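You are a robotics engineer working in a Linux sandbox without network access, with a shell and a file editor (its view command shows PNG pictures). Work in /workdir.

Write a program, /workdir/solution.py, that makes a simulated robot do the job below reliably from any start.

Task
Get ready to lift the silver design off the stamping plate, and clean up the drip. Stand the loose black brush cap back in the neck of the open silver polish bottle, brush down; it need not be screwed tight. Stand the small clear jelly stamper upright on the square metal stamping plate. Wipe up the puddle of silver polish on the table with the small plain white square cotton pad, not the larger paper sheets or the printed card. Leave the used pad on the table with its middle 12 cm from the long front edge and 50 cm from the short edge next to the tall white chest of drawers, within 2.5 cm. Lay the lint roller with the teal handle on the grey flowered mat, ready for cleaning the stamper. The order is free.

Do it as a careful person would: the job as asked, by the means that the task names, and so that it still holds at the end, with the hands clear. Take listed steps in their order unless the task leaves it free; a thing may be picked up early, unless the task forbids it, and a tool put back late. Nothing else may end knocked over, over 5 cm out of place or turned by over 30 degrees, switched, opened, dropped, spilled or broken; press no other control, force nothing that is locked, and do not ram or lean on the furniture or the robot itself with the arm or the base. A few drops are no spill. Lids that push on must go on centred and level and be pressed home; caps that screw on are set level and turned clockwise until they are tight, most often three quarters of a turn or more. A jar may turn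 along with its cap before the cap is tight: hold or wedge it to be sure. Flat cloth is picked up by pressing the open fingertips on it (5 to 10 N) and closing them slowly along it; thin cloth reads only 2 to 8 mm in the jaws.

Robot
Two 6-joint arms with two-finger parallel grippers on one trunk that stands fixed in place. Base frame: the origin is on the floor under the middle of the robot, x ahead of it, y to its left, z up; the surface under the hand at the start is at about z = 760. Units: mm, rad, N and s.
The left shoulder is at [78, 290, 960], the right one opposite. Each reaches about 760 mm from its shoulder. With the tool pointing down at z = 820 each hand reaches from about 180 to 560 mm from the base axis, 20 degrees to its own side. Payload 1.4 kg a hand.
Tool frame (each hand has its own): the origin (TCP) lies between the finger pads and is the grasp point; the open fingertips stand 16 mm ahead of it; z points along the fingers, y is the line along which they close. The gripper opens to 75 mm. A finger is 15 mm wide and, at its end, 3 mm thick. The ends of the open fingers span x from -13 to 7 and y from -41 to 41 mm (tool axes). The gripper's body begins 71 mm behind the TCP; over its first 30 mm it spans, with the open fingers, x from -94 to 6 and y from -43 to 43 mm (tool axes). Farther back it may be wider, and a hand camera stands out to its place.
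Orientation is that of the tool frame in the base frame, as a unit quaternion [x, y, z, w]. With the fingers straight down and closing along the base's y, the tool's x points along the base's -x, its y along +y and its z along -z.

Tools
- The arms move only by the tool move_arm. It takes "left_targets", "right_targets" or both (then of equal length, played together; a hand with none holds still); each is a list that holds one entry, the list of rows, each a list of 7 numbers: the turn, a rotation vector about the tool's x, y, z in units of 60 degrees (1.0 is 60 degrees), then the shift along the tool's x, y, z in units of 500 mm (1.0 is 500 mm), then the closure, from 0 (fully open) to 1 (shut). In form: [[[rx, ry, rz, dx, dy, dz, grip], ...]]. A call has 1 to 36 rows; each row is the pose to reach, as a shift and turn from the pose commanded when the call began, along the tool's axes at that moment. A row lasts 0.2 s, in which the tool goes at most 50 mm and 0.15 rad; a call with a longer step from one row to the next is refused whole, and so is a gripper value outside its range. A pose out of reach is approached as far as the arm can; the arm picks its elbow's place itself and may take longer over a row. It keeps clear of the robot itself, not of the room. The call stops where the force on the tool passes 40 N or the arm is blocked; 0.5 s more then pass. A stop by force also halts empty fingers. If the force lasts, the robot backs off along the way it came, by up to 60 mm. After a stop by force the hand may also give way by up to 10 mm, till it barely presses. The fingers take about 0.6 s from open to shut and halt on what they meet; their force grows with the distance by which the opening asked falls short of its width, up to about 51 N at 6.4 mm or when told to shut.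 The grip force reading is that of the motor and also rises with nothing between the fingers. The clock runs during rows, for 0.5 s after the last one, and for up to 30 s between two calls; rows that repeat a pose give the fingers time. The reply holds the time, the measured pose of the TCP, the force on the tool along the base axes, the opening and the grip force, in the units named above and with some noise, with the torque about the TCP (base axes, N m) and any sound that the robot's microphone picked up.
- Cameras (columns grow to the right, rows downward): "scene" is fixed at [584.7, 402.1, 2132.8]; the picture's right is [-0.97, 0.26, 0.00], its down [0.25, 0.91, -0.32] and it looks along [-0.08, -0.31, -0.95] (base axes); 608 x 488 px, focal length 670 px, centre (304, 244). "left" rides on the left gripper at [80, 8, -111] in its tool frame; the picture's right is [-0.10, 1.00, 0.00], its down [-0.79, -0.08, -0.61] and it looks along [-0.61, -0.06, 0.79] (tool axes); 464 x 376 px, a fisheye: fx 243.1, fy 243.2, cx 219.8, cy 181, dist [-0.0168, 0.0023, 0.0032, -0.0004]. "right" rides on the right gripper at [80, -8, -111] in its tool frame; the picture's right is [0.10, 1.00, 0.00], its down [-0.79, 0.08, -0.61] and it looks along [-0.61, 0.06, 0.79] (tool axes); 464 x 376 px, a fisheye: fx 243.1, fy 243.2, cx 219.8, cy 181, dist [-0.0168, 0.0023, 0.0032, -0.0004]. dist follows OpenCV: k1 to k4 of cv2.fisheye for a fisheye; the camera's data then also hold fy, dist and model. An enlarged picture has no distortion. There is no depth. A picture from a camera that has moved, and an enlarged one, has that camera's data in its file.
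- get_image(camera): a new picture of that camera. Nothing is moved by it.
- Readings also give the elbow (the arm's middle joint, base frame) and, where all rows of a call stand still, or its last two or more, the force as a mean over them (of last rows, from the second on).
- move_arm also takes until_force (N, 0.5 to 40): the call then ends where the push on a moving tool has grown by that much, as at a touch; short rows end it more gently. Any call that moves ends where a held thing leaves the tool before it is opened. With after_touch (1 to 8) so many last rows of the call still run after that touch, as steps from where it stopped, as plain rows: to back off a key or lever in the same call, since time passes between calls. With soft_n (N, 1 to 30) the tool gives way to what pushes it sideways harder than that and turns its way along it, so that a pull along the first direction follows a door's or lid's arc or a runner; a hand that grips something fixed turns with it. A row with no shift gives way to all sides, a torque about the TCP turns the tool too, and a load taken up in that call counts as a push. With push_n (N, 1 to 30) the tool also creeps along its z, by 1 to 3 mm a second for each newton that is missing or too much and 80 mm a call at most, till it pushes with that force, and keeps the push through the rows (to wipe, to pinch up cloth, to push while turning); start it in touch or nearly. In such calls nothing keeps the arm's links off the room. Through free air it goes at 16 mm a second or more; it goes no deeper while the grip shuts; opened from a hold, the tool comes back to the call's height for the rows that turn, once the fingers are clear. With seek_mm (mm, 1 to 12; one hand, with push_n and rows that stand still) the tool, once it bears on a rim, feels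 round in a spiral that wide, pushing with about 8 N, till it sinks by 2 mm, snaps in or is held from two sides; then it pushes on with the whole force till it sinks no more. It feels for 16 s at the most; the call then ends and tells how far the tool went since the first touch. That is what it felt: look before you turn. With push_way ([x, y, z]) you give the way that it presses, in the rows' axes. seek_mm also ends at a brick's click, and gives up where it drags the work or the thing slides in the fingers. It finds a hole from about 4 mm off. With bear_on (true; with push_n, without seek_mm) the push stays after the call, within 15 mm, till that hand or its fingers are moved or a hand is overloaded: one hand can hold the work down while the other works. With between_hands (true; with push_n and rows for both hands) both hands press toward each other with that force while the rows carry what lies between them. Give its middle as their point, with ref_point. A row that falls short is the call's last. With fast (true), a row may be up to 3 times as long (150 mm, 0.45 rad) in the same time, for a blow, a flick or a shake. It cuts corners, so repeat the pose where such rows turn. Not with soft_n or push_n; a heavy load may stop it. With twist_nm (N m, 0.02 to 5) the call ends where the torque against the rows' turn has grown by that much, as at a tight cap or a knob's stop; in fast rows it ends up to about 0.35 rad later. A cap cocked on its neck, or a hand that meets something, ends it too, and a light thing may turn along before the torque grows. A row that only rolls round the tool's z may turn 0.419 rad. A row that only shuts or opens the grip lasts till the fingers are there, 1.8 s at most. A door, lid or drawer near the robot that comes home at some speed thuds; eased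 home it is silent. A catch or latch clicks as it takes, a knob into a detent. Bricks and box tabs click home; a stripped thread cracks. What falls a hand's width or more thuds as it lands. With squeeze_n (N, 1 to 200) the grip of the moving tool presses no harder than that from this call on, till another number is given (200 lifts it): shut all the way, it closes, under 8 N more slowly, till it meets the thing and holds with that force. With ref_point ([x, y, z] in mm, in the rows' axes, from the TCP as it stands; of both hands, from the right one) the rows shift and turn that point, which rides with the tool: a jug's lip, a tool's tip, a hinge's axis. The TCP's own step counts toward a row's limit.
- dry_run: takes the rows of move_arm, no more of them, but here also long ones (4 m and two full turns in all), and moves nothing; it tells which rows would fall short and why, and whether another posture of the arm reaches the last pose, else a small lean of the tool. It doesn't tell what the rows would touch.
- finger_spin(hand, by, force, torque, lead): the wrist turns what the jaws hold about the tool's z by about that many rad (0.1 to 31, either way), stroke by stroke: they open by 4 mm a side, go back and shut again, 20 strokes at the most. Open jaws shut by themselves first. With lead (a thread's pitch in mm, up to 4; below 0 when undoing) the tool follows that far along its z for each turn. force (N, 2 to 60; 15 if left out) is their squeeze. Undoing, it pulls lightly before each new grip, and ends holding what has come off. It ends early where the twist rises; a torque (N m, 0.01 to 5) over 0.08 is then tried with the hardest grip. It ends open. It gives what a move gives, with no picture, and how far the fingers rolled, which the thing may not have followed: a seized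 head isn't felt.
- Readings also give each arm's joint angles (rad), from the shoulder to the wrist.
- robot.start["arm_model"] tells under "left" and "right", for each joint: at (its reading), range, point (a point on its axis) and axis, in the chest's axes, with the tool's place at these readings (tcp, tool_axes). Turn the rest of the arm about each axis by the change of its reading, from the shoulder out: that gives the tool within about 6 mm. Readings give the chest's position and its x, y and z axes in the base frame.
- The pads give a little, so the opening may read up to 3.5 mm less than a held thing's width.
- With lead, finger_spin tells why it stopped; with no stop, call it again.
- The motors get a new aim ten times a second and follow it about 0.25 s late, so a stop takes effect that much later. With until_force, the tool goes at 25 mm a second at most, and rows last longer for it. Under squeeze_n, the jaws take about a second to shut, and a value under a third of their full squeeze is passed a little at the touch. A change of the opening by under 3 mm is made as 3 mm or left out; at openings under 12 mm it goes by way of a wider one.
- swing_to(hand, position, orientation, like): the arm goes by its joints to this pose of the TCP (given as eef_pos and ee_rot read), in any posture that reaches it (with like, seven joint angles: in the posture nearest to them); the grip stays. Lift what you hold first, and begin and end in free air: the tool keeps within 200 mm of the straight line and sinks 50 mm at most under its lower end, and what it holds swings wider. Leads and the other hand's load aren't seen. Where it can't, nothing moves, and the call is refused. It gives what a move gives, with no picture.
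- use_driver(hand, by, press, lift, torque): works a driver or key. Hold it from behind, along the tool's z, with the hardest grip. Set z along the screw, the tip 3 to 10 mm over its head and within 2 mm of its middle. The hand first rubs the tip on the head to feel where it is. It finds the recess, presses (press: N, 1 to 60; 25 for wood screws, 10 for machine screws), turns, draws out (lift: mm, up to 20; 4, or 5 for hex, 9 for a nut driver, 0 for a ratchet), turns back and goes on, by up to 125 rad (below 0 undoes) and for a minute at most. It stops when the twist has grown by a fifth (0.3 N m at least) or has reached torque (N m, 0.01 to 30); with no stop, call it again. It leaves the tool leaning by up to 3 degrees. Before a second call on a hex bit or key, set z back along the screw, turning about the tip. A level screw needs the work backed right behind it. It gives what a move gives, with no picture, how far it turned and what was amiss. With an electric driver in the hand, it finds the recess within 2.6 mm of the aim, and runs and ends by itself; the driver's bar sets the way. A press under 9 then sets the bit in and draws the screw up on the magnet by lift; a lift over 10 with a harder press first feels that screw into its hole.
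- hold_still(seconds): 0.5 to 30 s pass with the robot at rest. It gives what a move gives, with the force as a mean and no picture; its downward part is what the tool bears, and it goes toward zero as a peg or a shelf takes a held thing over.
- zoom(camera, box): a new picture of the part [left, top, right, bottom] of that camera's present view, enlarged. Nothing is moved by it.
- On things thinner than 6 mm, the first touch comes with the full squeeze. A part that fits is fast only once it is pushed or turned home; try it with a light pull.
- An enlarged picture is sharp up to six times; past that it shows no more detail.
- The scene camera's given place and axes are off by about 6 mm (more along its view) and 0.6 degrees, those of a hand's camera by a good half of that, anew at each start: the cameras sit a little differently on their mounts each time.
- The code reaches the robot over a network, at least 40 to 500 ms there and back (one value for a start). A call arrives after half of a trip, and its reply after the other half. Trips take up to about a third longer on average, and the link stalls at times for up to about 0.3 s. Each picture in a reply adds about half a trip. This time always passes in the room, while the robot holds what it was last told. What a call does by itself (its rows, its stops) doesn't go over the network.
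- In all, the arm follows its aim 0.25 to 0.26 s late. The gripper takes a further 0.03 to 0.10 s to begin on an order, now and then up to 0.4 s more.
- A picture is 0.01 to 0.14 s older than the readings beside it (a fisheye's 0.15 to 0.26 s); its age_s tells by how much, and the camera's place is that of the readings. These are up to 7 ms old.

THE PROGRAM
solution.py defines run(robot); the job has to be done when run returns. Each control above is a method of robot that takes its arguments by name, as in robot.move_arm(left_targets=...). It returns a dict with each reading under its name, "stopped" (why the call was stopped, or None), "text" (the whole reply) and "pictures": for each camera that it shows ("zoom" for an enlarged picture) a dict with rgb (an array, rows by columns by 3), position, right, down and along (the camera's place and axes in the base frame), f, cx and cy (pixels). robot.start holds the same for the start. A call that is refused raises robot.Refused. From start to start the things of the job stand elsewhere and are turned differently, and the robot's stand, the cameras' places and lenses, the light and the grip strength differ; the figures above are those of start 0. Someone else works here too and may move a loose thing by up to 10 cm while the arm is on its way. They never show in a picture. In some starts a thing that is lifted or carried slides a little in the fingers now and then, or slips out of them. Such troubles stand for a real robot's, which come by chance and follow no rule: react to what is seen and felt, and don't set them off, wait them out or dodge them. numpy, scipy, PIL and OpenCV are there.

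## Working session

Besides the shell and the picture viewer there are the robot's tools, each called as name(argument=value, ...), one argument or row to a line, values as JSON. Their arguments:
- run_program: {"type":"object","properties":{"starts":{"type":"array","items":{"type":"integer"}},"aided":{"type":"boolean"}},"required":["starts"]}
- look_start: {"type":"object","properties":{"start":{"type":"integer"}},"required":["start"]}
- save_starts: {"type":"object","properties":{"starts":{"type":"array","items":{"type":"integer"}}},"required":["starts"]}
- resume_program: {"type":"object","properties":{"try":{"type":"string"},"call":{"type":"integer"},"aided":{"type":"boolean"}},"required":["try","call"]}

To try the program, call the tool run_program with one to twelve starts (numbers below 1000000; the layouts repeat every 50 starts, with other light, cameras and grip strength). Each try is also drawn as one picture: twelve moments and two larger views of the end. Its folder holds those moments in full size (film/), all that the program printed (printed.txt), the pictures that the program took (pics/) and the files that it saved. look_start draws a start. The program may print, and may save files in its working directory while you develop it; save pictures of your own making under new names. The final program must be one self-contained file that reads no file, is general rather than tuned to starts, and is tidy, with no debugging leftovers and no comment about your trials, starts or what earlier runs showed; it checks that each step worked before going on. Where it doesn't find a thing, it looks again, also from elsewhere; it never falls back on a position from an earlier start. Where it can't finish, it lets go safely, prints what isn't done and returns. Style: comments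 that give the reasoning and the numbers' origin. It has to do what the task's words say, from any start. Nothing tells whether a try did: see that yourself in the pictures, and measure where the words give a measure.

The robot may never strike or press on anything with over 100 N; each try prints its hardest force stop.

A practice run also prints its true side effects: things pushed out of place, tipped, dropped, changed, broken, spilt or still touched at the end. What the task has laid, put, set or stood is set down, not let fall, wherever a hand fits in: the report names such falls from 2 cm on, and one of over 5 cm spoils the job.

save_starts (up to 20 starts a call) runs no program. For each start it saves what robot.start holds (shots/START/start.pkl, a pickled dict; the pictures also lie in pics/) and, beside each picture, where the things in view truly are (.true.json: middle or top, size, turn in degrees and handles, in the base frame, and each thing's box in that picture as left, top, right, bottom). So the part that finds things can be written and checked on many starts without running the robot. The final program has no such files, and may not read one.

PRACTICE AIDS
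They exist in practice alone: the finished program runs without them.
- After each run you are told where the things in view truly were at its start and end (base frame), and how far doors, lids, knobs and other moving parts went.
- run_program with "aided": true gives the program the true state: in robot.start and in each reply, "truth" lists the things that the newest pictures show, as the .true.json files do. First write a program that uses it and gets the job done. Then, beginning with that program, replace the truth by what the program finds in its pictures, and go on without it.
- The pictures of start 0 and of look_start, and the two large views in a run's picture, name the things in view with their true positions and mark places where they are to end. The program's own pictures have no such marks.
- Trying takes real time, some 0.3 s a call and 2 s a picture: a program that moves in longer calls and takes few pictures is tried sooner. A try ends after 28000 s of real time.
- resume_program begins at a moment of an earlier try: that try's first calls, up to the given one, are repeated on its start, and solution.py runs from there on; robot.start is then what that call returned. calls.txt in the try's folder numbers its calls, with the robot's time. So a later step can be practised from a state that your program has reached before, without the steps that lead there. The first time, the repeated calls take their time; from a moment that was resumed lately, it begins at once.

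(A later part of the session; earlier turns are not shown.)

run_program(
  starts=[9,1,6,13,4,19],
  aided=true,
)

```text
start 9: the program ran to its end; ended at 283 s after 121 calls; force stops 0; side effects: none; picture: runs/044_start9/film.png
truly, at the start (base frame, mm): polish brush cap middle [591.0, 35.0, 770.0], turned 32.0 degrees; silver stamping polish middle [497.0, 64.0, 785.0], turned -37.0 degrees; jelly stamper middle [633.0, 139.0, 784.0], turned -161.0 degrees; penguin stamping plate middle [589.0, 62.0, 762.0], turned 126.0 degrees; cotton pad middle [350.0, -100.0, 761.0], its own corners [[319.0, -77.0, 761.0], [327.0, -131.0, 761.0], [381.0, -123.0, 761.0], [373.0, -69.0, 761.0]], 100% lying open; table front strip top [305.0, 50.0, 760.0], turned -90.0 degrees; lint roller middle [339.0, 461.0, 783.0], turned 3.0 degrees; flowered work mat middle [598.0, 50.0, 761.0], turned -90.0 degrees; practice nail on the grey stand middle [483.0, 165.0, 778.0], turned -78.0 degrees; practice nail on the white stand middle [490.0, 220.0, 778.0], turned -95.0 degrees; practice nail on the pink stand middle [500.0, 305.0, 777.0], turned -86.0 degrees; polish brush cap middle [505.0, -205.0, 798.0], turned -115.0 degrees; practice nail on the black stand middle [550.0, 225.0, 778.0], turned -104.0 degrees; blue stamping polish middle [505.0, -205.0, 783.0], turned -115.0 degrees; practice nail on the yellow stand middle [505.0, 365.0, 777.0], turned -68.0 degrees; sticky roll middle [390.0, 463.0, 783.0], turned to -0.0 degrees (shut 0.0, open 360.0)
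truly, at the end (base frame, mm): polish brush cap middle [591.0, 35.0, 770.0], turned 32.0 degrees; silver stamping polish middle [497.0, 64.0, 785.0], turned -37.0 degrees; jelly stamper middle [633.0, 139.0, 784.0], turned -161.0 degrees; penguin stamping plate middle [589.0, 62.0, 762.0], turned 126.0 degrees; cotton pad middle [354.0, -24.0, 761.0], its own corners [[325.0, 1.0, 761.0], [329.0, -54.0, 761.0], [383.0, -49.0, 761.0], [378.0, 6.0, 761.0]], 100% lying open; table front strip top [305.0, 50.0, 760.0], turned -90.0 degrees; lint roller middle [339.0, 461.0, 783.0], turned 3.0 degrees; flowered work mat middle [598.0, 50.0, 761.0], turned -90.0 degrees; sticky roll middle [390.0, 463.0, 783.0], turned to -0.0 degrees (shut 0.0, open 360.0)
truly, parts that move: sticky roll turns from 0 (shut) to 360 (open) degrees: -0 at the start, -0 to -0 on the way, -0 at the end; jelly stamper head slides from 0 (shut) to 4 (open) mm: -0 at the start, -0 to -0 on the way, -0 at the end
soak38

start 1: the program ran to its end; ended at 270 s after 126 calls; force stops 0; side effects: none; picture: runs/044_start1/film.png
truly, at the start (base frame, mm): polish brush cap middle [591.0, 35.0, 770.0], turned 32.0 degrees; silver stamping polish middle [506.0, 38.0, 785.0], turned 76.0 degrees; jelly stamper middle [612.0, 233.0, 784.0], turned 47.0 degrees; penguin stamping plate middle [589.0, 62.0, 762.0], turned 126.0 degrees; cotton pad middle [350.0, -100.0, 761.0], its own corners [[319.0, -77.0, 761.0], [327.0, -131.0, 761.0], [381.0, -123.0, 761.0], [373.0, -69.0, 761.0]], 100% lying open; table front strip top [305.0, 50.0, 760.0], turned -90.0 degrees; lint roller middle [381.0, 378.0, 783.0], turned -129.0 degrees; flowered work mat middle [598.0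, 50.0, 761.0], turned -90.0 degrees; practice nail on the grey stand middle [483.0, 165.0, 778.0], turned -78.0 degrees; sticky roll middle [349.0, 338.0, 783.0], turned to -0.0 degrees (shut 0.0, open 360.0); practice nail on the white stand middle [490.0, 220.0, 778.0], turned -95.0 degrees; polish brush cap middle [505.0, -205.0, 798.0], turned -115.0 degrees; blue stamping polish middle [505.0, -205.0, 783.0], turned -115.0 degrees; practice nail on the pink stand middle [500.0, 305.0, 777.0], turned -86.0 degrees; practice nail on the black stand middle [550.0, 225.0, 778.0], turned -104.0 degrees; polish brush cap middle [515.0, -265.0, 798.0], turned -101.0 degrees
truly, at the end (base frame, mm): polish brush cap middle [591.0, 35.0, 770.0], turned 32.0 degrees; silver stamping polish middle [506.0, 38.0, 785.0], turned 76.0 degrees; jelly stamper middle [612.0, 233.0, 784.0], turned 47.0 degrees; penguin stamping plate middle [589.0, 62.0, 762.0], turned 126.0 degrees; cotton pad middle [354.0, -23.0, 761.0], its own corners [[330.0, 6.0, 761.0], [325.0, -48.0, 761.0], [379.0, -52.0, 761.0], [383.0, 3.0, 761.0]], 100% lying open; table front strip top [305.0, 50.0, 760.0], turned -90.0 degrees; lint roller middle [381.0, 378.0, 783.0], turned -129.0 degrees; flowered work mat middle [598.0, 50.0, 761.0], turned -90.0 degrees; sticky roll middle [349.0, 338.0, 783.0], turned to -0.0 degrees (shut 0.0, open 360.0)
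truly, parts that move: sticky roll turns from 0 (shut) to 360 (open) degrees: -0 at the start, -0 to -0 on the way, -0 at the end; jelly stamper head slides from 0 (shut) to 4 (open) mm: -0 at the start, -0 to -0 on the way, -0 at the end
soak10

start 6: the program ran to its end; ended at 247 s after 128 calls; force stops 0; side effects: none; picture: runs/044_start6/film.png
truly, at the start (base frame, mm): polish brush cap middle [591.0, 35.0, 770.0], turned 32.0 degrees; silver stamping polish middle [516.0, 60.0, 785.0], turned 91.0 degrees; jelly stamper middle [595.0, 154.0, 784.0], turned -146.0 degrees; penguin stamping plate middle [589.0, 62.0, 762.0], turned 126.0 degrees; cotton pad middle [350.0, -100.0, 761.0], its own corners [[319.0, -77.0, 761.0], [327.0, -131.0, 761.0], [381.0, -123.0, 761.0], [373.0, -69.0, 761.0]], 100% lying open; table front strip top [305.0, 50.0, 760.0], turned -90.0 degrees; lint roller middle [353.0, 393.0, 783.0], turned -154.0 degrees; flowered work mat middle [598.0, 50.0, 761.0], turned -90.0 degrees; sticky roll middle [306.0, 370.0, 783.0], turned to -0.0 degrees (shut 0.0, open 360.0); practice nail on the white stand middle [490.0, 220.0, 778.0], turned -95.0 degrees; practice nail on the grey stand middle [483.0, 165.0, 778.0], turned -78.0 degrees; practice nail on the pink stand middle [500.0, 305.0, 777.0], turned -86.0 degrees; practice nail on the yellow stand middle [505.0, 365.0, 777.0], turned -68.0 degrees; practice nail on the black stand middle [550.0, 225.0, 778.0], turned -104.0 degrees; practice nail on the green stand middle [560.0, 305.0, 777.0], turned -77.0 degrees; jelly stamper head middle [595.0, 154.0, 813.0], slid to -0.0 (shut 0.0, open 4.0)
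truly, at the end (base frame, mm): polish brush cap middle [591.0, 35.0, 770.0], turned 32.0 degrees; silver stamping polish middle [516.0, 60.0, 785.0], turned 91.0 degrees; jelly stamper middle [595.0, 154.0, 784.0], turned -146.0 degrees; penguin stamping plate middle [589.0, 62.0, 762.0], turned 126.0 degrees; cotton pad middle [353.0, -99.0, 761.0], its own corners [[324.0, -73.0, 761.0], [328.0, -128.0, 761.0], [382.0, -125.0, 761.0], [379.0, -70.0, 761.0]], 100% lying open; table front strip top [305.0, 50.0, 760.0], turned -90.0 degrees; lint roller middle [353.0, 393.0, 783.0], turned -154.0 degrees; flowered work mat middle [598.0, 50.0, 761.0], turned -90.0 degrees; sticky roll middle [306.0, 370.0, 783.0], turned to -0.0 degrees (shut 0.0, open 360.0)
truly, parts that move: sticky roll turns from 0 (shut) to 360 (open) degrees: -0 at the start, -0 to -0 on the way, -0 at the end; jelly stamper head slides from 0 (shut) to 4 (open) mm: -0 at the start, -0 to -0 on the way, -0 at the end
squeeze

start 13: the program ran to its end; ended at 151 s after 108 calls; force stops 0; side effects: none; picture: runs/044_start13/film.png
truly, at the start (base frame, mm): polish brush cap middle [591.0, 35.0, 770.0], turned 32.0 degrees; silver stamping polish middle [498.0, -122.0, 785.0], turned -55.0 degrees; jelly stamper middle [663.0, 157.0, 784.0], turned -100.0 degrees; penguin stamping plate middle [589.0, 62.0, 762.0], turned 126.0 degrees; cotton pad middle [350.0, -100.0, 761.0], its own corners [[319.0, -77.0, 761.0], [327.0, -131.0, 761.0], [381.0, -123.0, 761.0], [373.0, -69.0, 761.0]], 100% lying open; table front strip top [305.0, 50.0, 760.0], turned -90.0 degrees; lint roller middle [345.0, 330.0, 783.0], turned -165.0 degrees; flowered work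 mat middle [598.0, 50.0, 761.0], turned -90.0 degrees; sticky roll middle [295.0, 316.0, 783.0], turned to -0.0 degrees (shut 0.0, open 360.0); polish brush cap middle [505.0, -205.0, 798.0], turned -115.0 degrees; blue stamping polish middle [505.0, -205.0, 783.0], turned -115.0 degrees; polish brush cap middle [515.0, -265.0, 798.0], turned -101.0 degrees; practice nail on the grey stand middle [483.0, 165.0, 778.0], turned -78.0 degrees; practice nail on the white stand middle [490.0, 220.0, 778.0], turned -95.0 degrees; white stamping polish middle [515.0, -265.0, 783.0], turned -101.0 degrees; polish brush cap middle [575.0, -210.0, 798.0], turned -87.0 degrees
truly, at the end (base frame, mm): polish brush cap middle [591.0, 35.0, 770.0], turned 32.0 degrees; silver stamping polish middle [498.0, -122.0, 785.0], turned -55.0 degrees; jelly stamper middle [663.0, 157.0, 784.0], turned -100.0 degrees; penguin stamping plate middle [589.0, 62.0, 762.0], turned 126.0 degrees; cotton pad middle [351.0, -24.0, 761.0], its own corners [[319.0, -2.0, 761.0], [329.0, -56.0, 761.0], [383.0, -46.0, 761.0], [373.0, 8.0, 761.0]], 100% lying open; table front strip top [305.0, 50.0, 760.0], turned -90.0 degrees; lint roller middle [345.0, 330.0, 783.0], turned -165.0 degrees; flowered work mat middle [598.0, 50.0, 761.0], turned -90.0 degrees; sticky roll middle [295.0, 316.0, 783.0], turned to -0.0 degrees (shut 0.0, open 360.0)
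truly, parts that move: sticky roll turns from 0 (shut) to 360 (open) degrees: -0 at the start, -0 to -0 on the way, -0 at the end; jelly stamper head slides from 0 (shut) to 4 (open) mm: -0 at the start, -0 to -0 on the way, -0 at the end
steps

start 4: the program ran to its end; ended at 177 s after 89 calls; force stops 0; side effects: none; picture: runs/044_start4/film.png
truly, at the start (base frame, mm): polish brush cap middle [591.0, -15.0, 770.0], turned 32.0 degrees; silver stamping polish middle [530.0, -147.0, 785.0], turned -17.0 degrees; jelly stamper middle [720.0, 177.0, 784.0], turned 75.0 degrees; penguin stamping plate middle [589.0, 12.0, 762.0], turned 126.0 degrees; cotton pad middle [350.0, -150.0, 761.0], its own corners [[319.0, -127.0, 761.0], [327.0, -181.0, 761.0], [381.0, -173.0, 761.0], [373.0, -119.0, 761.0]], 100% lying open; table front strip top [305.0, 0.0, 760.0], turned -90.0 degrees; lint roller middle [358.0, 186.0, 783.0], turned 73.0 degrees; flowered work mat middle [598.0, 0.0, 761.0], turned -90.0 degrees; sticky roll middle [373.0, 236.0, 783.0], turned to -0.0 degrees (shut 0.0, open 360.0); practice nail on the grey stand middle [483.0, 115.0, 778.0], turned -78.0 degrees; practice nail on the white stand middle [490.0, 170.0, 778.0], turned -95.0 degrees; polish brush cap middle [505.0, -255.0, 798.0], turned -115.0 degrees; blue stamping polish middle [505.0, -255.0, 783.0], turned -115.0 degrees; practice nail on the pink stand middle [500.0, 255.0, 777.0], turned -86.0 degrees; polish brush cap middle [515.0, -315.0, 798.0], turned -101.0 degrees; practice nail on the black stand middle [550.0, 175.0, 778.0], turned -104.0 degrees
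truly, at the end (base frame, mm): polish brush cap middle [591.0, -15.0, 770.0], turned 32.0 degrees; silver stamping polish middle [530.0, -147.0, 785.0], turned -17.0 degrees; jelly stamper middle [720.0, 177.0, 784.0], turned 75.0 degrees; penguin stamping plate middle [589.0, 12.0, 762.0], turned 126.0 degrees; cotton pad middle [351.0, -73.0, 761.0], its own corners [[321.0, -49.0, 761.0], [327.0, -104.0, 761.0], [382.0, -97.0, 761.0], [375.0, -43.0, 761.0]], 100% lying open; table front strip top [305.0, 0.0, 760.0], turned -90.0 degrees; lint roller middle [358.0, 186.0, 783.0], turned 73.0 degrees; flowered work mat middle [598.0, 0.0, 761.0], turned -90.0 degrees; sticky roll middle [373.0, 236.0, 783.0], turned to -0.0 degrees (shut 0.0, open 360.0)
truly, parts that move: sticky roll turns from 0 (shut) to 360 (open) degrees: -0 at the start, -0 to -0 on the way, -0 at the end
halves

start 19: the program ran to its end; ended at 274 s after 132 calls; force stops 0; side effects: none; picture: runs/044_start19/film.png
truly, at the start (base frame, mm): polish brush cap middle [591.0, -15.0, 770.0], turned 32.0 degrees; silver stamping polish middle [531.0, -102.0, 785.0], turned 47.0 degrees; jelly stamper middle [539.0, 105.0, 784.0], turned -112.0 degrees; penguin stamping plate middle [589.0, 12.0, 762.0], turned 126.0 degrees; cotton pad middle [350.0, -150.0, 761.0], its own corners [[319.0, -127.0, 761.0], [327.0, -181.0, 761.0], [381.0, -173.0, 761.0], [373.0, -119.0, 761.0]], 100% lying open; table front strip top [305.0, 0.0, 760.0], turned -90.0 degrees; lint roller middle [331.0, 259.0, 783.0], turned 119.0 degrees; flowered work mat middle [598.0, 0.0, 761.0], turned -90.0 degrees; sticky roll middle [306.0, 304.0, 783.0], turned to -0.0 degrees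 (shut 0.0, open 360.0); polish brush cap middle [505.0, -255.0, 798.0], turned -115.0 degrees; practice nail on the grey stand middle [483.0, 115.0, 778.0], turned -78.0 degrees; practice nail on the white stand middle [490.0, 170.0, 778.0], turned -95.0 degrees; jelly stamper head middle [539.0, 105.0, 813.0], slid to -0.0 (shut 0.0, open 4.0); blue stamping polish middle [505.0, -255.0, 783.0], turned -115.0 degrees; practice nail on the pink stand middle [500.0, 255.0, 777.0], turned -86.0 degrees; polish brush cap middle [515.0, -315.0, 798.0], turned -101.0 degrees
truly, at the end (base frame, mm): polish brush cap middle [591.0, -15.0, 770.0], turned 32.0 degrees; silver stamping polish middle [531.0, -102.0, 785.0], turned 47.0 degrees; jelly stamper middle [539.0, 105.0, 784.0], turned -112.0 degrees; penguin stamping plate middle [589.0, 12.0, 762.0], turned 126.0 degrees; cotton pad middle [349.0, -71.0, 761.0], its own corners [[322.0, -46.0, 761.0], [324.0, -100.0, 761.0], [377.0, -95.0, 761.0], [373.0, -41.0, 761.0]], 100% lying open; table front strip top [305.0, 0.0, 760.0], turned -90.0 degrees; lint roller middle [331.0, 259.0, 783.0], turned 119.0 degrees; flowered work mat middle [598.0, 0.0, 761.0], turned -90.0 degrees; sticky roll middle [306.0, 304.0, 783.0], turned to -0.0 degrees (shut 0.0, open 360.0); polish brush cap middle [520.0, -380.0, 798.0], turned -59.0 degrees
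truly, parts that move: sticky roll turns from 0 (shut) to 360 (open) degrees: -0 at the start, -0 to -0 on the way, -0 at the end; jelly stamper head slides from 0 (shut) to 4 (open) mm: -0 at the start, -0 to -0 on the way, -0 at the end
soak-10
```

```bash
cd /workdir; python t56.py 044_ 2>&1 | tail -20; grep -h "lead" runs/044_start13/log.txt runs/044_start6/log.txt; cp v/a.png v/b.png; python t57.py 044_start13 044_start4 044_start6 044_start1
```

```text
044_start1  soak10                             | pad 0.83 bead  374 film   773 | pad 0.82 bead  358 film   743 | pad 0.82 bead  328 film   912
044_start13 steps                              | pad 0.91 bead  319 film  1011
044_start19 soak-10                            | pad 0.99 bead  509 film   697 | pad 1.00 bead  503 film   744 | pad 0.91 bead  440 film   885
044_start4  halves                             | pad 0.92 bead  302 film   981
044_start6  squeeze                            | pad 0.72 bead   44 film  1542 | pad 0.76 bead   38 film  1289
044_start9  soak38                             | pad 0.71 bead  159 film   549 | pad 0.71 bead  148 film   527 | pad 0.71 bead  252 film   833
[61] lead [-3.2  1.4 -2.7] [-0.9, -3.2, 4.3]
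[65] lead [-3.3  1.5 -2.6] [-2.8, -5.0, 4.7]
[69] lead [-3.1  2.2 -2.8] [-2.6, -5.0, 4.6]
[73] lead [-3.4  2.3 -2.9] [-2.9, -3.9, 3.6]
[77] lead [-3.4  3.1 -3.3] [-3.6, -6.0, 3.7]
[81] lead [-3.3  2.9 -3.5] [-3.5, -5.5, 3.6]
[85] lead [-3.3  3.6 -3.4] [-3.5, -6.2, 4.3]
[105] lead [-2.1 -1.1  1.3] [-4.1, -7.1, 26.3]
```

View /workdir/v/b.png

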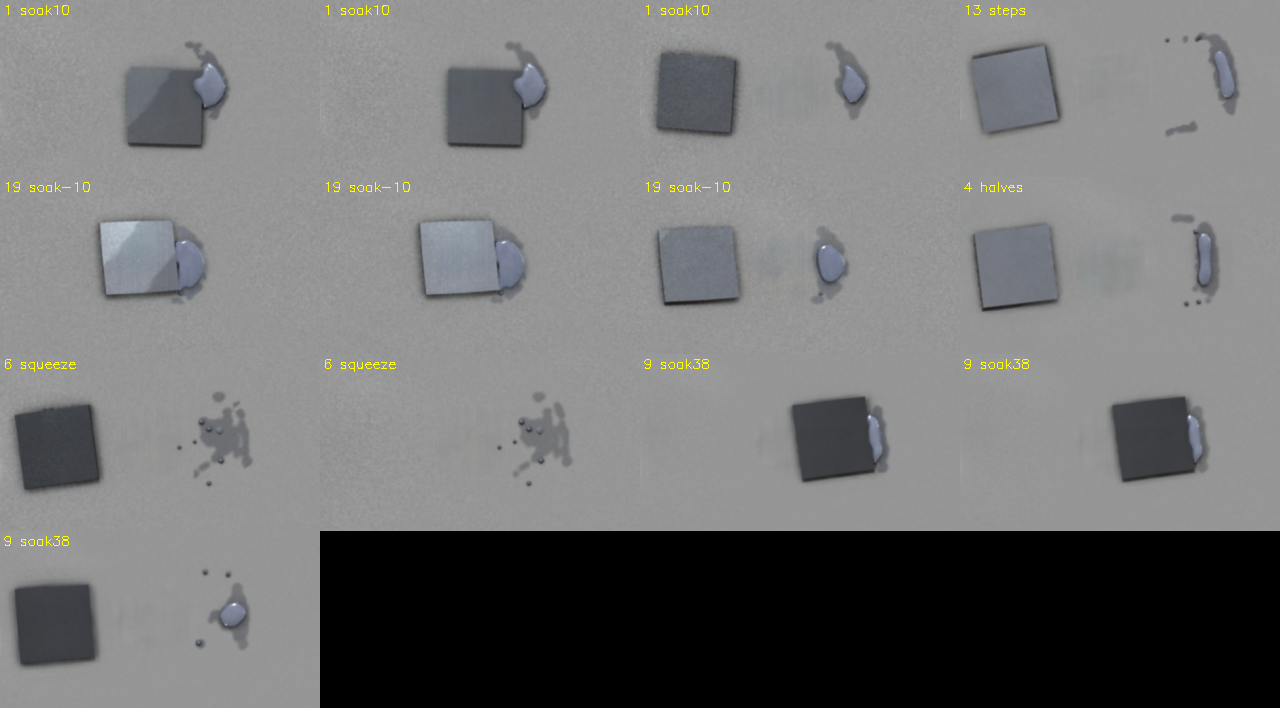

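View /workdir/v/a.png

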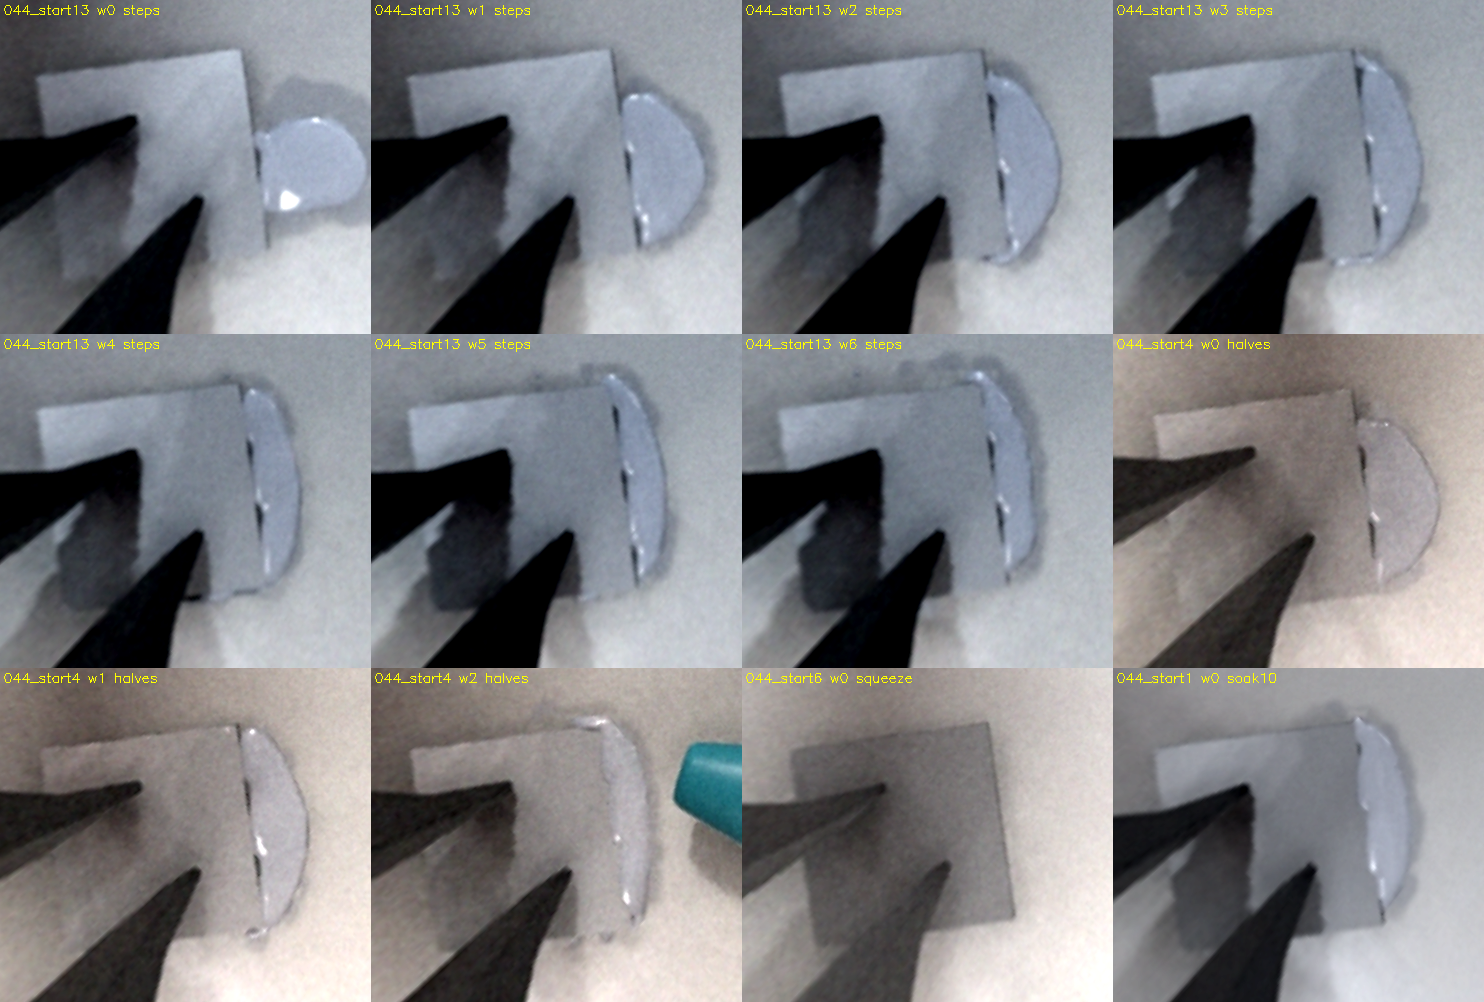

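```bash
cd /workdir; python - <<'E'
s=open('exp12.py').read()
s=s.replace("mid=at_height(P+[-20,10],760);pl=Plan(j.mat.scene.cover(corners(mid,(100,170)),.4),mid,(100,170),.5)","mid=at_height(P+[-20,-70],760);pl=Plan(j.mat.scene.cover(corners(mid,(100,220)),.4),mid,(100,220),.5)")
a=s.index("    measure('0');e=new()");b=s.index("VARIANT={")
s=s[:a]+'''    def snap(t): dev.keep('w'+t,a.picture(),x=e.x);log('lead',a.aim[0]-a.reading()[0],a.reply['right_contact_force'])
    def off(t): e.release();a.withdraw();measure(t)
    measure('0');e=new()
    if v.startswith('long'):
        go(P+[-68,-70]);go(P+[-68,62]);go(P+[0,62],5,5);go(P-[0,220],float(v[4:]),30);snap('0');off('1')
    if v=='stepsback':
        go(P+[-68,-70]);go(P+[-68,62]);go(P+[0,62],5,5)
        for k,y in enumerate((20,-20,-60,-100,-140,-180,-220)): go(P+[0,y],5,15);snap(str(k))
        off('1')
    if v.startswith('clean'):
        go(P-[0,72],5,7);go(P+[0,38],float(v[5:]),15);done('1');e=new()
        go(P+[-68,-70]);go(P+[-68,105]);go(P+[0,105],5,5);snap('0');go(P-[0,60],5,30);snap('1');go(P-[0,220],5,30);snap('2');off('2')
VARIANT={9:'long5',1:'long2.5',6:'long10',13:'stepsback',19:'clean5',8:'clean3'}
'''
open('exp14.py','w').write(s)
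E
cat > t61.py <<'E'
from data import *
ims=[]
for run in sorted(d[5:] for p in sys.argv[1:] for d in glob.glob(f'runs/{p}*')):
    name=open(f'runs/{run}/printed.txt').read().replace('\n',' ')[:40]
    V=[v for v in dev.views(run,M) if v.tag[0]=='m' and v.tag!='mat']
    g=lambda v:np.log(cv2.GaussianBlur(v.rgb.astype(np.float32),(0,0),1)+1)
    for v in V[1:]:
        q=g(v);bg=np.dstack([cv2.resize(ndimage.median_filter(q[::6,::6,c],(45,1),mode='nearest'),q.shape[1::-1]) for c in range(3)]);q-=bg
        im=np.uint8(np.clip(150*np.exp(2.5*q),0,255))[50:390];ims.append(label(cv2.resize(im,None,fx=.7,fy=.7,interpolation=cv2.INTER_AREA),f'{run[9:]} {name} {v.tag}'))
save('v/a.png',tile(ims,2))
E
printf "import sys; sys.path.insert(0,'/workdir')\nfrom exp14 import run\n" > solution.py
```

```text
(no output)
```

run_program(
  starts=[9,1,6,13,19,8],
  aided=true,
)

```text
start 9: the program ran to its end; ended at 159 s after 94 calls; force stops 0; side effects: none; picture: runs/045_start9/film.png
truly, at the start (base frame, mm): polish brush cap middle [591.0, 35.0, 770.0], turned 32.0 degrees; silver stamping polish middle [497.0, 64.0, 785.0], turned -37.0 degrees; jelly stamper middle [633.0, 139.0, 784.0], turned -161.0 degrees; penguin stamping plate middle [589.0, 62.0, 762.0], turned 126.0 degrees; cotton pad middle [350.0, -100.0, 761.0], its own corners [[319.0, -77.0, 761.0], [327.0, -131.0, 761.0], [381.0, -123.0, 761.0], [373.0, -69.0, 761.0]], 100% lying open; table front strip top [305.0, 50.0, 760.0], turned -90.0 degrees; lint roller middle [339.0, 461.0, 783.0], turned 3.0 degrees; flowered work mat middle [598.0, 50.0, 761.0], turned -90.0 degrees; practice nail on the grey stand middle [483.0, 165.0, 778.0], turned -78.0 degrees; practice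 nail on the white stand middle [490.0, 220.0, 778.0], turned -95.0 degrees; practice nail on the pink stand middle [500.0, 305.0, 777.0], turned -86.0 degrees; polish brush cap middle [505.0, -205.0, 798.0], turned -115.0 degrees; practice nail on the black stand middle [550.0, 225.0, 778.0], turned -104.0 degrees; blue stamping polish middle [505.0, -205.0, 783.0], turned -115.0 degrees; practice nail on the yellow stand middle [505.0, 365.0, 777.0], turned -68.0 degrees; sticky roll middle [390.0, 463.0, 783.0], turned to -0.0 degrees (shut 0.0, open 360.0)
truly, at the end (base frame, mm): polish brush cap middle [591.0, 35.0, 770.0], turned 32.0 degrees; silver stamping polish middle [497.0, 64.0, 785.0], turned -37.0 degrees; jelly stamper middle [633.0, 139.0, 784.0], turned -161.0 degrees; penguin stamping plate middle [589.0, 62.0, 762.0], turned 126.0 degrees; cotton pad middle [344.0, -161.0, 761.0], its own corners [[309.0, -145.0, 761.0], [328.0, -196.0, 761.0], [379.0, -177.0, 761.0], [360.0, -125.0, 761.0]], 100% lying open; table front strip top [305.0, 50.0, 760.0], turned -90.0 degrees; lint roller middle [339.0, 461.0, 783.0], turned 3.0 degrees; flowered work mat middle [598.0, 50.0, 761.0], turned -90.0 degrees; sticky roll middle [390.0, 463.0, 783.0], turned to -0.0 degrees (shut 0.0, open 360.0)
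truly, parts that move: sticky roll turns from 0 (shut) to 360 (open) degrees: -0 at the start, -0 to -0 on the way, -0 at the end; jelly stamper head slides from 0 (shut) to 4 (open) mm: -0 at the start, -0 to -0 on the way, -0 at the end
long5

start 1: the program ran to its end; ended at 164 s after 105 calls; force stops 0; side effects: none; picture: runs/045_start1/film.png
truly, at the start (base frame, mm): polish brush cap middle [591.0, 35.0, 770.0], turned 32.0 degrees; silver stamping polish middle [506.0, 38.0, 785.0], turned 76.0 degrees; jelly stamper middle [612.0, 233.0, 784.0], turned 47.0 degrees; penguin stamping plate middle [589.0, 62.0, 762.0], turned 126.0 degrees; cotton pad middle [350.0, -100.0, 761.0], its own corners [[319.0, -77.0, 761.0], [327.0, -131.0, 761.0], [381.0, -123.0, 761.0], [373.0, -69.0, 761.0]], 100% lying open; table front strip top [305.0, 50.0, 760.0], turned -90.0 degrees; lint roller middle [381.0, 378.0, 783.0], turned -129.0 degrees; flowered work mat middle [598.0, 50.0, 761.0], turned -90.0 degrees; practice nail on the grey stand middle [483.0, 165.0, 778.0], turned -78.0 degrees; sticky roll middle [349.0, 338.0, 783.0], turned to -0.0 degrees (shut 0.0, open 360.0); practice nail on the white stand middle [490.0, 220.0, 778.0], turned -95.0 degrees; polish brush cap middle [505.0, -205.0, 798.0], turned -115.0 degrees; blue stamping polish middle [505.0, -205.0, 783.0], turned -115.0 degrees; practice nail on the pink stand middle [500.0, 305.0, 777.0], turned -86.0 degrees; practice nail on the black stand middle [550.0, 225.0, 778.0], turned -104.0 degrees; polish brush cap middle [515.0, -265.0, 798.0], turned -101.0 degrees
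truly, at the end (base frame, mm): polish brush cap middle [591.0, 35.0, 770.0], turned 32.0 degrees; silver stamping polish middle [506.0, 38.0, 785.0], turned 76.0 degrees; jelly stamper middle [612.0, 233.0, 784.0], turned 47.0 degrees; penguin stamping plate middle [589.0, 62.0, 762.0], turned 126.0 degrees; cotton pad middle [360.0, -151.0, 761.0], its own corners [[330.0, -127.0, 761.0], [336.0, -181.0, 761.0], [390.0, -176.0, 761.0], [385.0, -121.0, 761.0]], 100% lying open; table front strip top [305.0, 50.0, 760.0], turned -90.0 degrees; lint roller middle [381.0, 378.0, 783.0], turned -129.0 degrees; flowered work mat middle [598.0, 50.0, 761.0], turned -90.0 degrees; sticky roll middle [349.0, 338.0, 783.0], turned to -0.0 degrees (shut 0.0, open 360.0)
truly, parts that move: sticky roll turns from 0 (shut) to 360 (open) degrees: -0 at the start, -0 to -0 on the way, -0 at the end; jelly stamper head slides from 0 (shut) to 4 (open) mm: -0 at the start, -0 to -0 on the way, -0 at the end
long2.5

start 6: the program ran to its end; ended at 169 s after 96 calls; force stops 0; side effects: none; picture: runs/045_start6/film.png
truly, at the start (base frame, mm): polish brush cap middle [591.0, 35.0, 770.0], turned 32.0 degrees; silver stamping polish middle [516.0, 60.0, 785.0], turned 91.0 degrees; jelly stamper middle [595.0, 154.0, 784.0], turned -146.0 degrees; penguin stamping plate middle [589.0, 62.0, 762.0], turned 126.0 degrees; cotton pad middle [350.0, -100.0, 761.0], its own corners [[319.0, -77.0, 761.0], [327.0, -131.0, 761.0], [381.0, -123.0, 761.0], [373.0, -69.0, 761.0]], 100% lying open; table front strip top [305.0, 50.0, 760.0], turned -90.0 degrees; lint roller middle [353.0, 393.0, 783.0], turned -154.0 degrees; flowered work mat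 middle [598.0, 50.0, 761.0], turned -90.0 degrees; sticky roll middle [306.0, 370.0, 783.0], turned to -0.0 degrees (shut 0.0, open 360.0); practice nail on the white stand middle [490.0, 220.0, 778.0], turned -95.0 degrees; practice nail on the grey stand middle [483.0, 165.0, 778.0], turned -78.0 degrees; practice nail on the pink stand middle [500.0, 305.0, 777.0], turned -86.0 degrees; practice nail on the yellow stand middle [505.0, 365.0, 777.0], turned -68.0 degrees; practice nail on the black stand middle [550.0, 225.0, 778.0], turned -104.0 degrees; practice nail on the green stand middle [560.0, 305.0, 777.0], turned -77.0 degrees; jelly stamper head middle [595.0, 154.0, 813.0], slid to -0.0 (shut 0.0, open 4.0)
truly, at the end (base frame, mm): polish brush cap middle [591.0, 35.0, 770.0], turned 32.0 degrees; silver stamping polish middle [516.0, 60.0, 785.0], turned 91.0 degrees; jelly stamper middle [595.0, 154.0, 784.0], turned -146.0 degrees; penguin stamping plate middle [589.0, 62.0, 762.0], turned 126.0 degrees; cotton pad middle [361.0, -146.0, 761.0], its own corners [[331.0, -122.0, 761.0], [338.0, -177.0, 761.0], [392.0, -170.0, 761.0], [385.0, -115.0, 761.0]], 100% lying open; table front strip top [305.0, 50.0, 760.0], turned -90.0 degrees; lint roller middle [353.0, 393.0, 783.0], turned -154.0 degrees; flowered work mat middle [598.0, 50.0, 761.0], turned -90.0 degrees; sticky roll middle [306.0, 370.0, 783.0], turned to -0.0 degrees (shut 0.0, open 360.0)
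truly, parts that move: sticky roll turns from 0 (shut) to 360 (open) degrees: -0 at the start, -0 to -0 on the way, -0 at the end; jelly stamper head slides from 0 (shut) to 4 (open) mm: -0 at the start, -0 to -0 on the way, -0 at the end
long10

start 13: the program ran to its end; ended at 167 s after 117 calls; force stops 0; side effects: none; picture: runs/045_start13/film.png
truly, at the start (base frame, mm): polish brush cap middle [591.0, 35.0, 770.0], turned 32.0 degrees; silver stamping polish middle [498.0, -122.0, 785.0], turned -55.0 degrees; jelly stamper middle [663.0, 157.0, 784.0], turned -100.0 degrees; penguin stamping plate middle [589.0, 62.0, 762.0], turned 126.0 degrees; cotton pad middle [350.0, -100.0, 761.0], its own corners [[319.0, -77.0, 761.0], [327.0, -131.0, 761.0], [381.0, -123.0, 761.0], [373.0, -69.0, 761.0]], 100% lying open; table front strip top [305.0, 50.0, 760.0], turned -90.0 degrees; lint roller middle [345.0, 330.0, 783.0], turned -165.0 degrees; flowered work mat middle [598.0, 50.0, 761.0], turned -90.0 degrees; sticky roll middle [295.0, 316.0, 783.0], turned to -0.0 degrees (shut 0.0, open 360.0); polish brush cap middle [505.0, -205.0, 798.0], turned -115.0 degrees; blue stamping polish middle [505.0, -205.0, 783.0], turned -115.0 degrees; polish brush cap middle [515.0, -265.0, 798.0], turned -101.0 degrees; practice nail on the grey stand middle [483.0, 165.0, 778.0], turned -78.0 degrees; practice nail on the white stand middle [490.0, 220.0, 778.0], turned -95.0 degrees; white stamping polish middle [515.0, -265.0, 783.0], turned -101.0 degrees; polish brush cap middle [575.0, -210.0, 798.0], turned -87.0 degrees
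truly, at the end (base frame, mm): polish brush cap middle [591.0, 35.0, 770.0], turned 32.0 degrees; silver stamping polish middle [498.0, -122.0, 785.0], turned -55.0 degrees; jelly stamper middle [663.0, 157.0, 784.0], turned -100.0 degrees; penguin stamping plate middle [589.0, 62.0, 762.0], turned 126.0 degrees; cotton pad middle [340.0, -170.0, 761.0], its own corners [[309.0, -147.0, 761.0], [317.0, -201.0, 761.0], [371.0, -192.0, 761.0], [363.0, -138.0, 761.0]], 100% lying open; table front strip top [305.0, 50.0, 760.0], turned -90.0 degrees; lint roller middle [345.0, 330.0, 783.0], turned -165.0 degrees; flowered work mat middle [598.0, 50.0, 761.0], turned -90.0 degrees; sticky roll middle [295.0, 316.0, 783.0], turned to -0.0 degrees (shut 0.0, open 360.0)
truly, parts that move: sticky roll turns from 0 (shut) to 360 (open) degrees: -0 at the start, -0 to -0 on the way, -0 at the end; jelly stamper head slides from 0 (shut) to 4 (open) mm: -0 at the start, -0 to -0 on the way, -0 at the end
stepsback

start 19: the program ran to its end; ended at 242 s after 166 calls; force stops 0; side effects: none; picture: runs/045_start19/film.png
truly, at the start (base frame, mm): polish brush cap middle [591.0, -15.0, 770.0], turned 32.0 degrees; silver stamping polish middle [531.0, -102.0, 785.0], turned 47.0 degrees; jelly stamper middle [539.0, 105.0, 784.0], turned -112.0 degrees; penguin stamping plate middle [589.0, 12.0, 762.0], turned 126.0 degrees; cotton pad middle [350.0, -150.0, 761.0], its own corners [[319.0, -127.0, 761.0], [327.0, -181.0, 761.0], [381.0, -173.0, 761.0], [373.0, -119.0, 761.0]], 100% lying open; table front strip top [305.0, 0.0, 760.0], turned -90.0 degrees; lint roller middle [331.0, 259.0, 783.0], turned 119.0 degrees; flowered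 work mat middle [598.0, 0.0, 761.0], turned -90.0 degrees; sticky roll middle [306.0, 304.0, 783.0], turned to -0.0 degrees (shut 0.0, open 360.0); polish brush cap middle [505.0, -255.0, 798.0], turned -115.0 degrees; practice nail on the grey stand middle [483.0, 115.0, 778.0], turned -78.0 degrees; practice nail on the white stand middle [490.0, 170.0, 778.0], turned -95.0 degrees; jelly stamper head middle [539.0, 105.0, 813.0], slid to -0.0 (shut 0.0, open 4.0); blue stamping polish middle [505.0, -255.0, 783.0], turned -115.0 degrees; practice nail on the pink stand middle [500.0, 255.0, 777.0], turned -86.0 degrees; polish brush cap middle [515.0, -315.0, 798.0], turned -101.0 degrees
truly, at the end (base frame, mm): polish brush cap middle [591.0, -15.0, 770.0], turned 32.0 degrees; silver stamping polish middle [531.0, -102.0, 785.0], turned 47.0 degrees; jelly stamper middle [539.0, 105.0, 784.0], turned -112.0 degrees; penguin stamping plate middle [589.0, 12.0, 762.0], turned 126.0 degrees; cotton pad middle [324.0, -225.0, 763.0], its own corners [[291.0, -206.0, 761.0], [308.0, -258.0, 761.0], [345.0, -246.0, 761.0], [343.0, -192.0, 761.0]], 100% lying open; table front strip top [305.0, 0.0, 760.0], turned -90.0 degrees; lint roller middle [331.0, 259.0, 783.0], turned 119.0 degrees; flowered work mat middle [598.0, 0.0, 761.0], turned -90.0 degrees; sticky roll middle [306.0, 304.0, 783.0], turned to -0.0 degrees (shut 0.0, open 360.0); polish brush cap middle [520.0, -380.0, 798.0], turned -59.0 degrees
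truly, parts that move: sticky roll turns from 0 (shut) to 360 (open) degrees: -0 at the start, -0 to -0 on the way, -0 at the end; jelly stamper head slides from 0 (shut) to 4 (open) mm: -0 at the start, -0 to -0 on the way, -0 at the end
clean5

start 8: the program ran to its end; ended at 224 s after 157 calls; force stops 0; side effects: none; picture: runs/045_start8/film.png
truly, at the start (base frame, mm): polish brush cap middle [541.0, -15.0, 770.0], turned 32.0 degrees; silver stamping polish middle [482.0, 77.0, 785.0], turned -80.0 degrees; jelly stamper middle [651.0, 59.0, 784.0], turned 85.0 degrees; penguin stamping plate middle [539.0, 12.0, 762.0], turned 126.0 degrees; cotton pad middle [300.0, -150.0, 761.0], its own corners [[269.0, -127.0, 761.0], [277.0, -181.0, 761.0], [331.0, -173.0, 761.0], [323.0, -119.0, 761.0]], 100% lying open; table front strip top [255.0, 0.0, 760.0], turned -90.0 degrees; lint roller middle [268.0, 289.0, 783.0], turned 38.0 degrees; flowered work mat middle [548.0, 0.0, 761.0], turned -90.0 degrees; practice nail on the grey stand middle [433.0, 115.0, 778.0], turned -78.0 degrees; practice nail on the white stand middle [440.0, 170.0, 778.0], turned -95.0 degrees; polish brush cap middle [455.0, -255.0, 798.0], turned -115.0 degrees; sticky roll middle [308.0, 321.0, 783.0], turned to -0.0 degrees (shut 0.0, open 360.0); blue stamping polish middle [455.0, -255.0, 783.0], turned -115.0 degrees; practice nail on the pink stand middle [450.0, 255.0, 777.0], turned -86.0 degrees; practice nail on the black stand middle [500.0, 175.0, 778.0], turned -104.0 degrees; polish brush cap middle [465.0, -315.0, 798.0], turned -101.0 degrees
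truly, at the end (base frame, mm): polish brush cap middle [541.0, -15.0, 770.0], turned 32.0 degrees; silver stamping polish middle [482.0, 77.0, 785.0], turned -80.0 degrees; jelly stamper middle [651.0, 59.0, 784.0], turned 85.0 degrees; penguin stamping plate middle [539.0, 12.0, 762.0], turned 126.0 degrees; cotton pad middle [281.0, -209.0, 761.0], its own corners [[253.0, -183.0, 761.0], [255.0, -237.0, 761.0], [310.0, -235.0, 761.0], [307.0, -180.0, 761.0]], 100% lying open; table front strip top [255.0, 0.0, 760.0], turned -90.0 degrees; lint roller middle [268.0, 289.0, 783.0], turned 38.0 degrees; flowered work mat middle [548.0, 0.0, 761.0], turned -90.0 degrees; sticky roll middle [308.0, 321.0, 783.0], turned to -0.0 degrees (shut 0.0, open 360.0); polish brush cap middle [470.0, -380.0, 798.0], turned -59.0 degrees; polish brush cap middle [465.0, -315.0, 798.0], turned -101.0 degrees; gel polish bottle middle [470.0, -380.0, 783.0], turned -59.0 degrees; clean-up brush middle [465.0, 423.0, 764.0], turned 3.0 degrees; white stamping polish middle [465.0, -315.0, 783.0], turned -101.0 degrees; polish brush cap middle [455.0, -255.0, 798.0], turned -115.0 degrees; dotting tool middle [462.0, 381.0, 764.0], turned -4.0 degrees
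truly, parts that move: sticky roll turns from 0 (shut) to 360 (open) degrees: -0 at the start, -0 to -0 on the way, -0 at the end; jelly stamper head slides from 0 (shut) to 4 (open) mm: -0 at the start, -0 to -0 on the way, -0 at the end
clean3
```

```bash
cd /workdir; python t61.py 045_ 2>&1 | tail -20; cp v/a.png v/b.png; sed -i 's/+\[0,8,0\],(45,50),.27/+[0,-8,0],(45,50),.36/' t57.py; python t57.py 045_start13 045_start9 045_start1 045_start6 045_start19 045_start8
```

```text
(no output)
```

View /workdir/v/b.png

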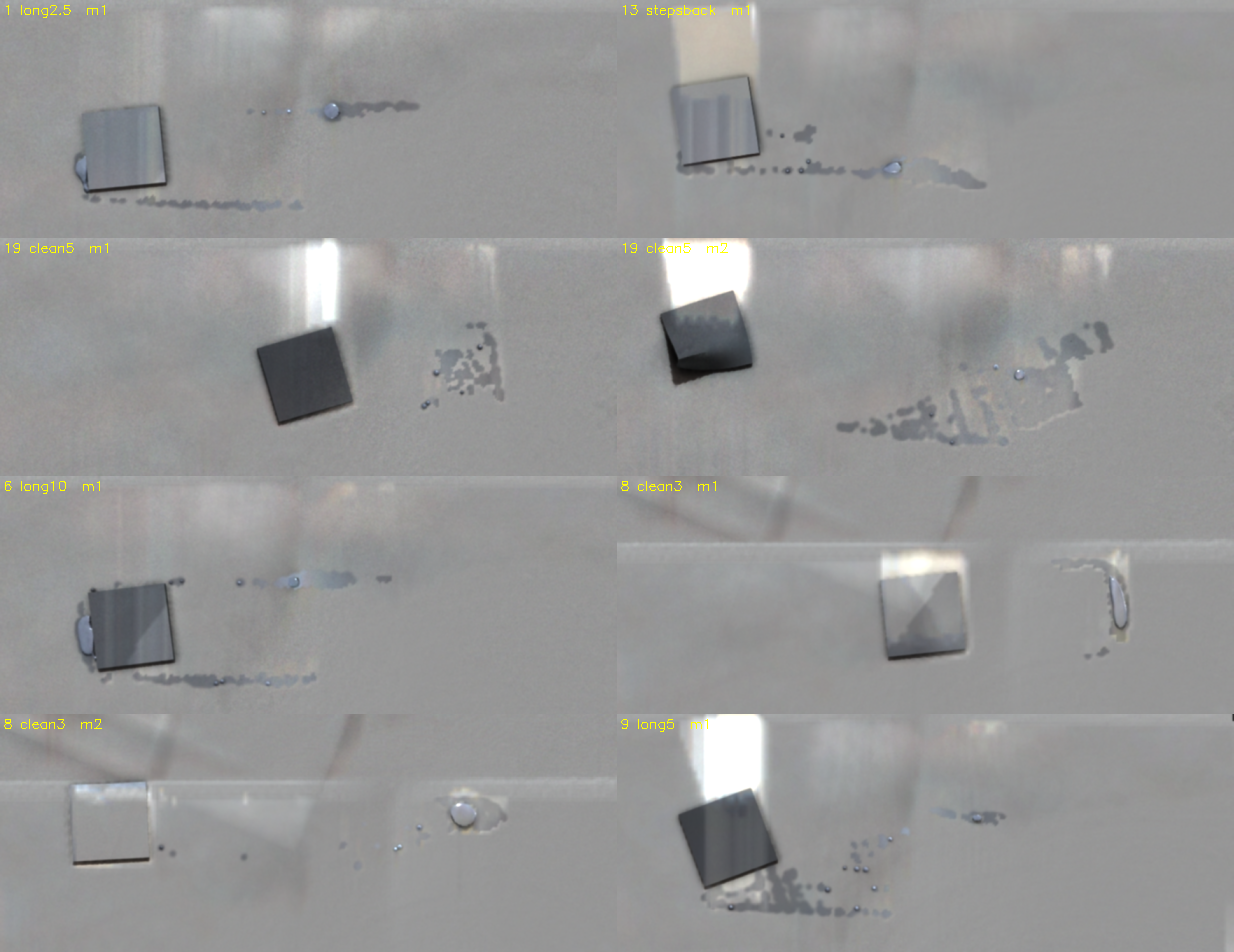

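View /workdir/v/a.png

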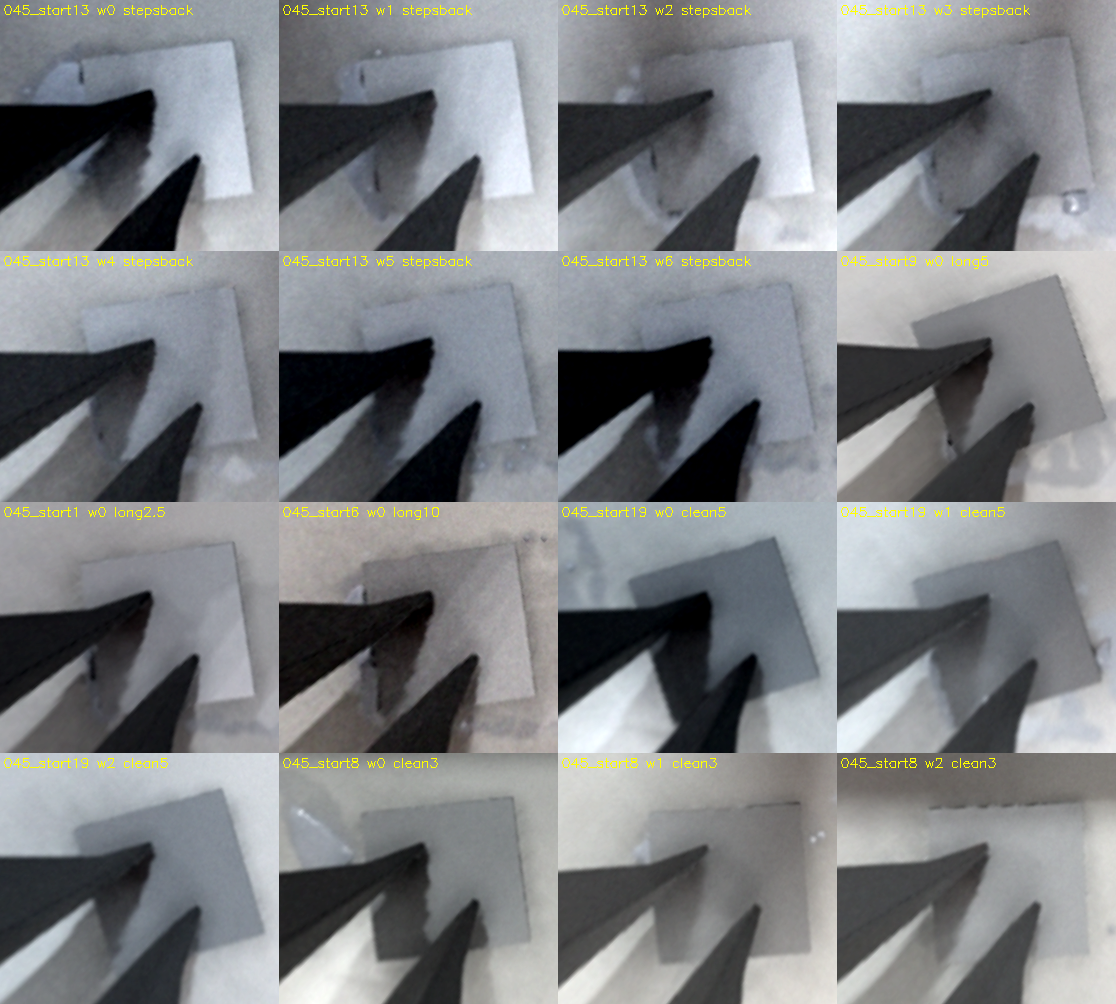

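```bash
cd /workdir; cat > t62.py <<'E'
from data import *
ims=[]
for run in sys.argv[1:]:
    for v in dev.views(run,M):
        if v.tag[0]=='m' and v.tag!='mat': ims.append(label(cv2.resize(v.rgb[40:290,170:520],(350,250)),run+' '+v.tag))
        elif v.tag[0]=='w' and v.tag!='wideplan': ims.append(label(cv2.resize(v.rgb,(350,250),interpolation=cv2.INTER_AREA),run+' '+v.tag))
save('v/a.png',tile(ims,4))
E
python t62.py 029_start1 029_start4 029_start19; grep -h "pinched\|lifted\|laid\|wiped" runs/029_start{1,4,19}/log.txt
```

```text
[68] pinched 3.1 [   3.1 -143.4   18.9] [0.0, -0.8, 10.2]
[73] lifted 3.1 [   5.6 -142.6   59.1] [0.1, -0.1, -1.0]
[85] laid 3.1 [ 2.4  2.5 19.5] [0.1, -0.5, 4.8]
[64] pinched 2.9 [   0.3 -147.1   18.8] [0.6, -1.9, 10.8]
[69] lifted 2.9 [  -3.7 -146.7   61.4] [0.6, -0.3, -0.2]
[78] laid 2.9 [-1.7 -0.2 19.5] [-0.3, -1.1, 4.0]
[87] wiped 2.9 [-6.   0.7 18.3] [-0.4, 5.6, 7.6]
[101] laid 2.9 [  -0.9 -128.6   19.4] [-1.3, -1.5, 5.2]
[115] pinched 3.1 [ 20.  -84.9  19.5] [1.4, -1.6, 10.2]
[120] lifted 3.1 [ 22.1 -83.6  56.6] [1.2, 0.9, -1.4]
[129] laid 3.1 [-6.3 36.6 20.7] [-0.3, -0.4, 4.0]
```

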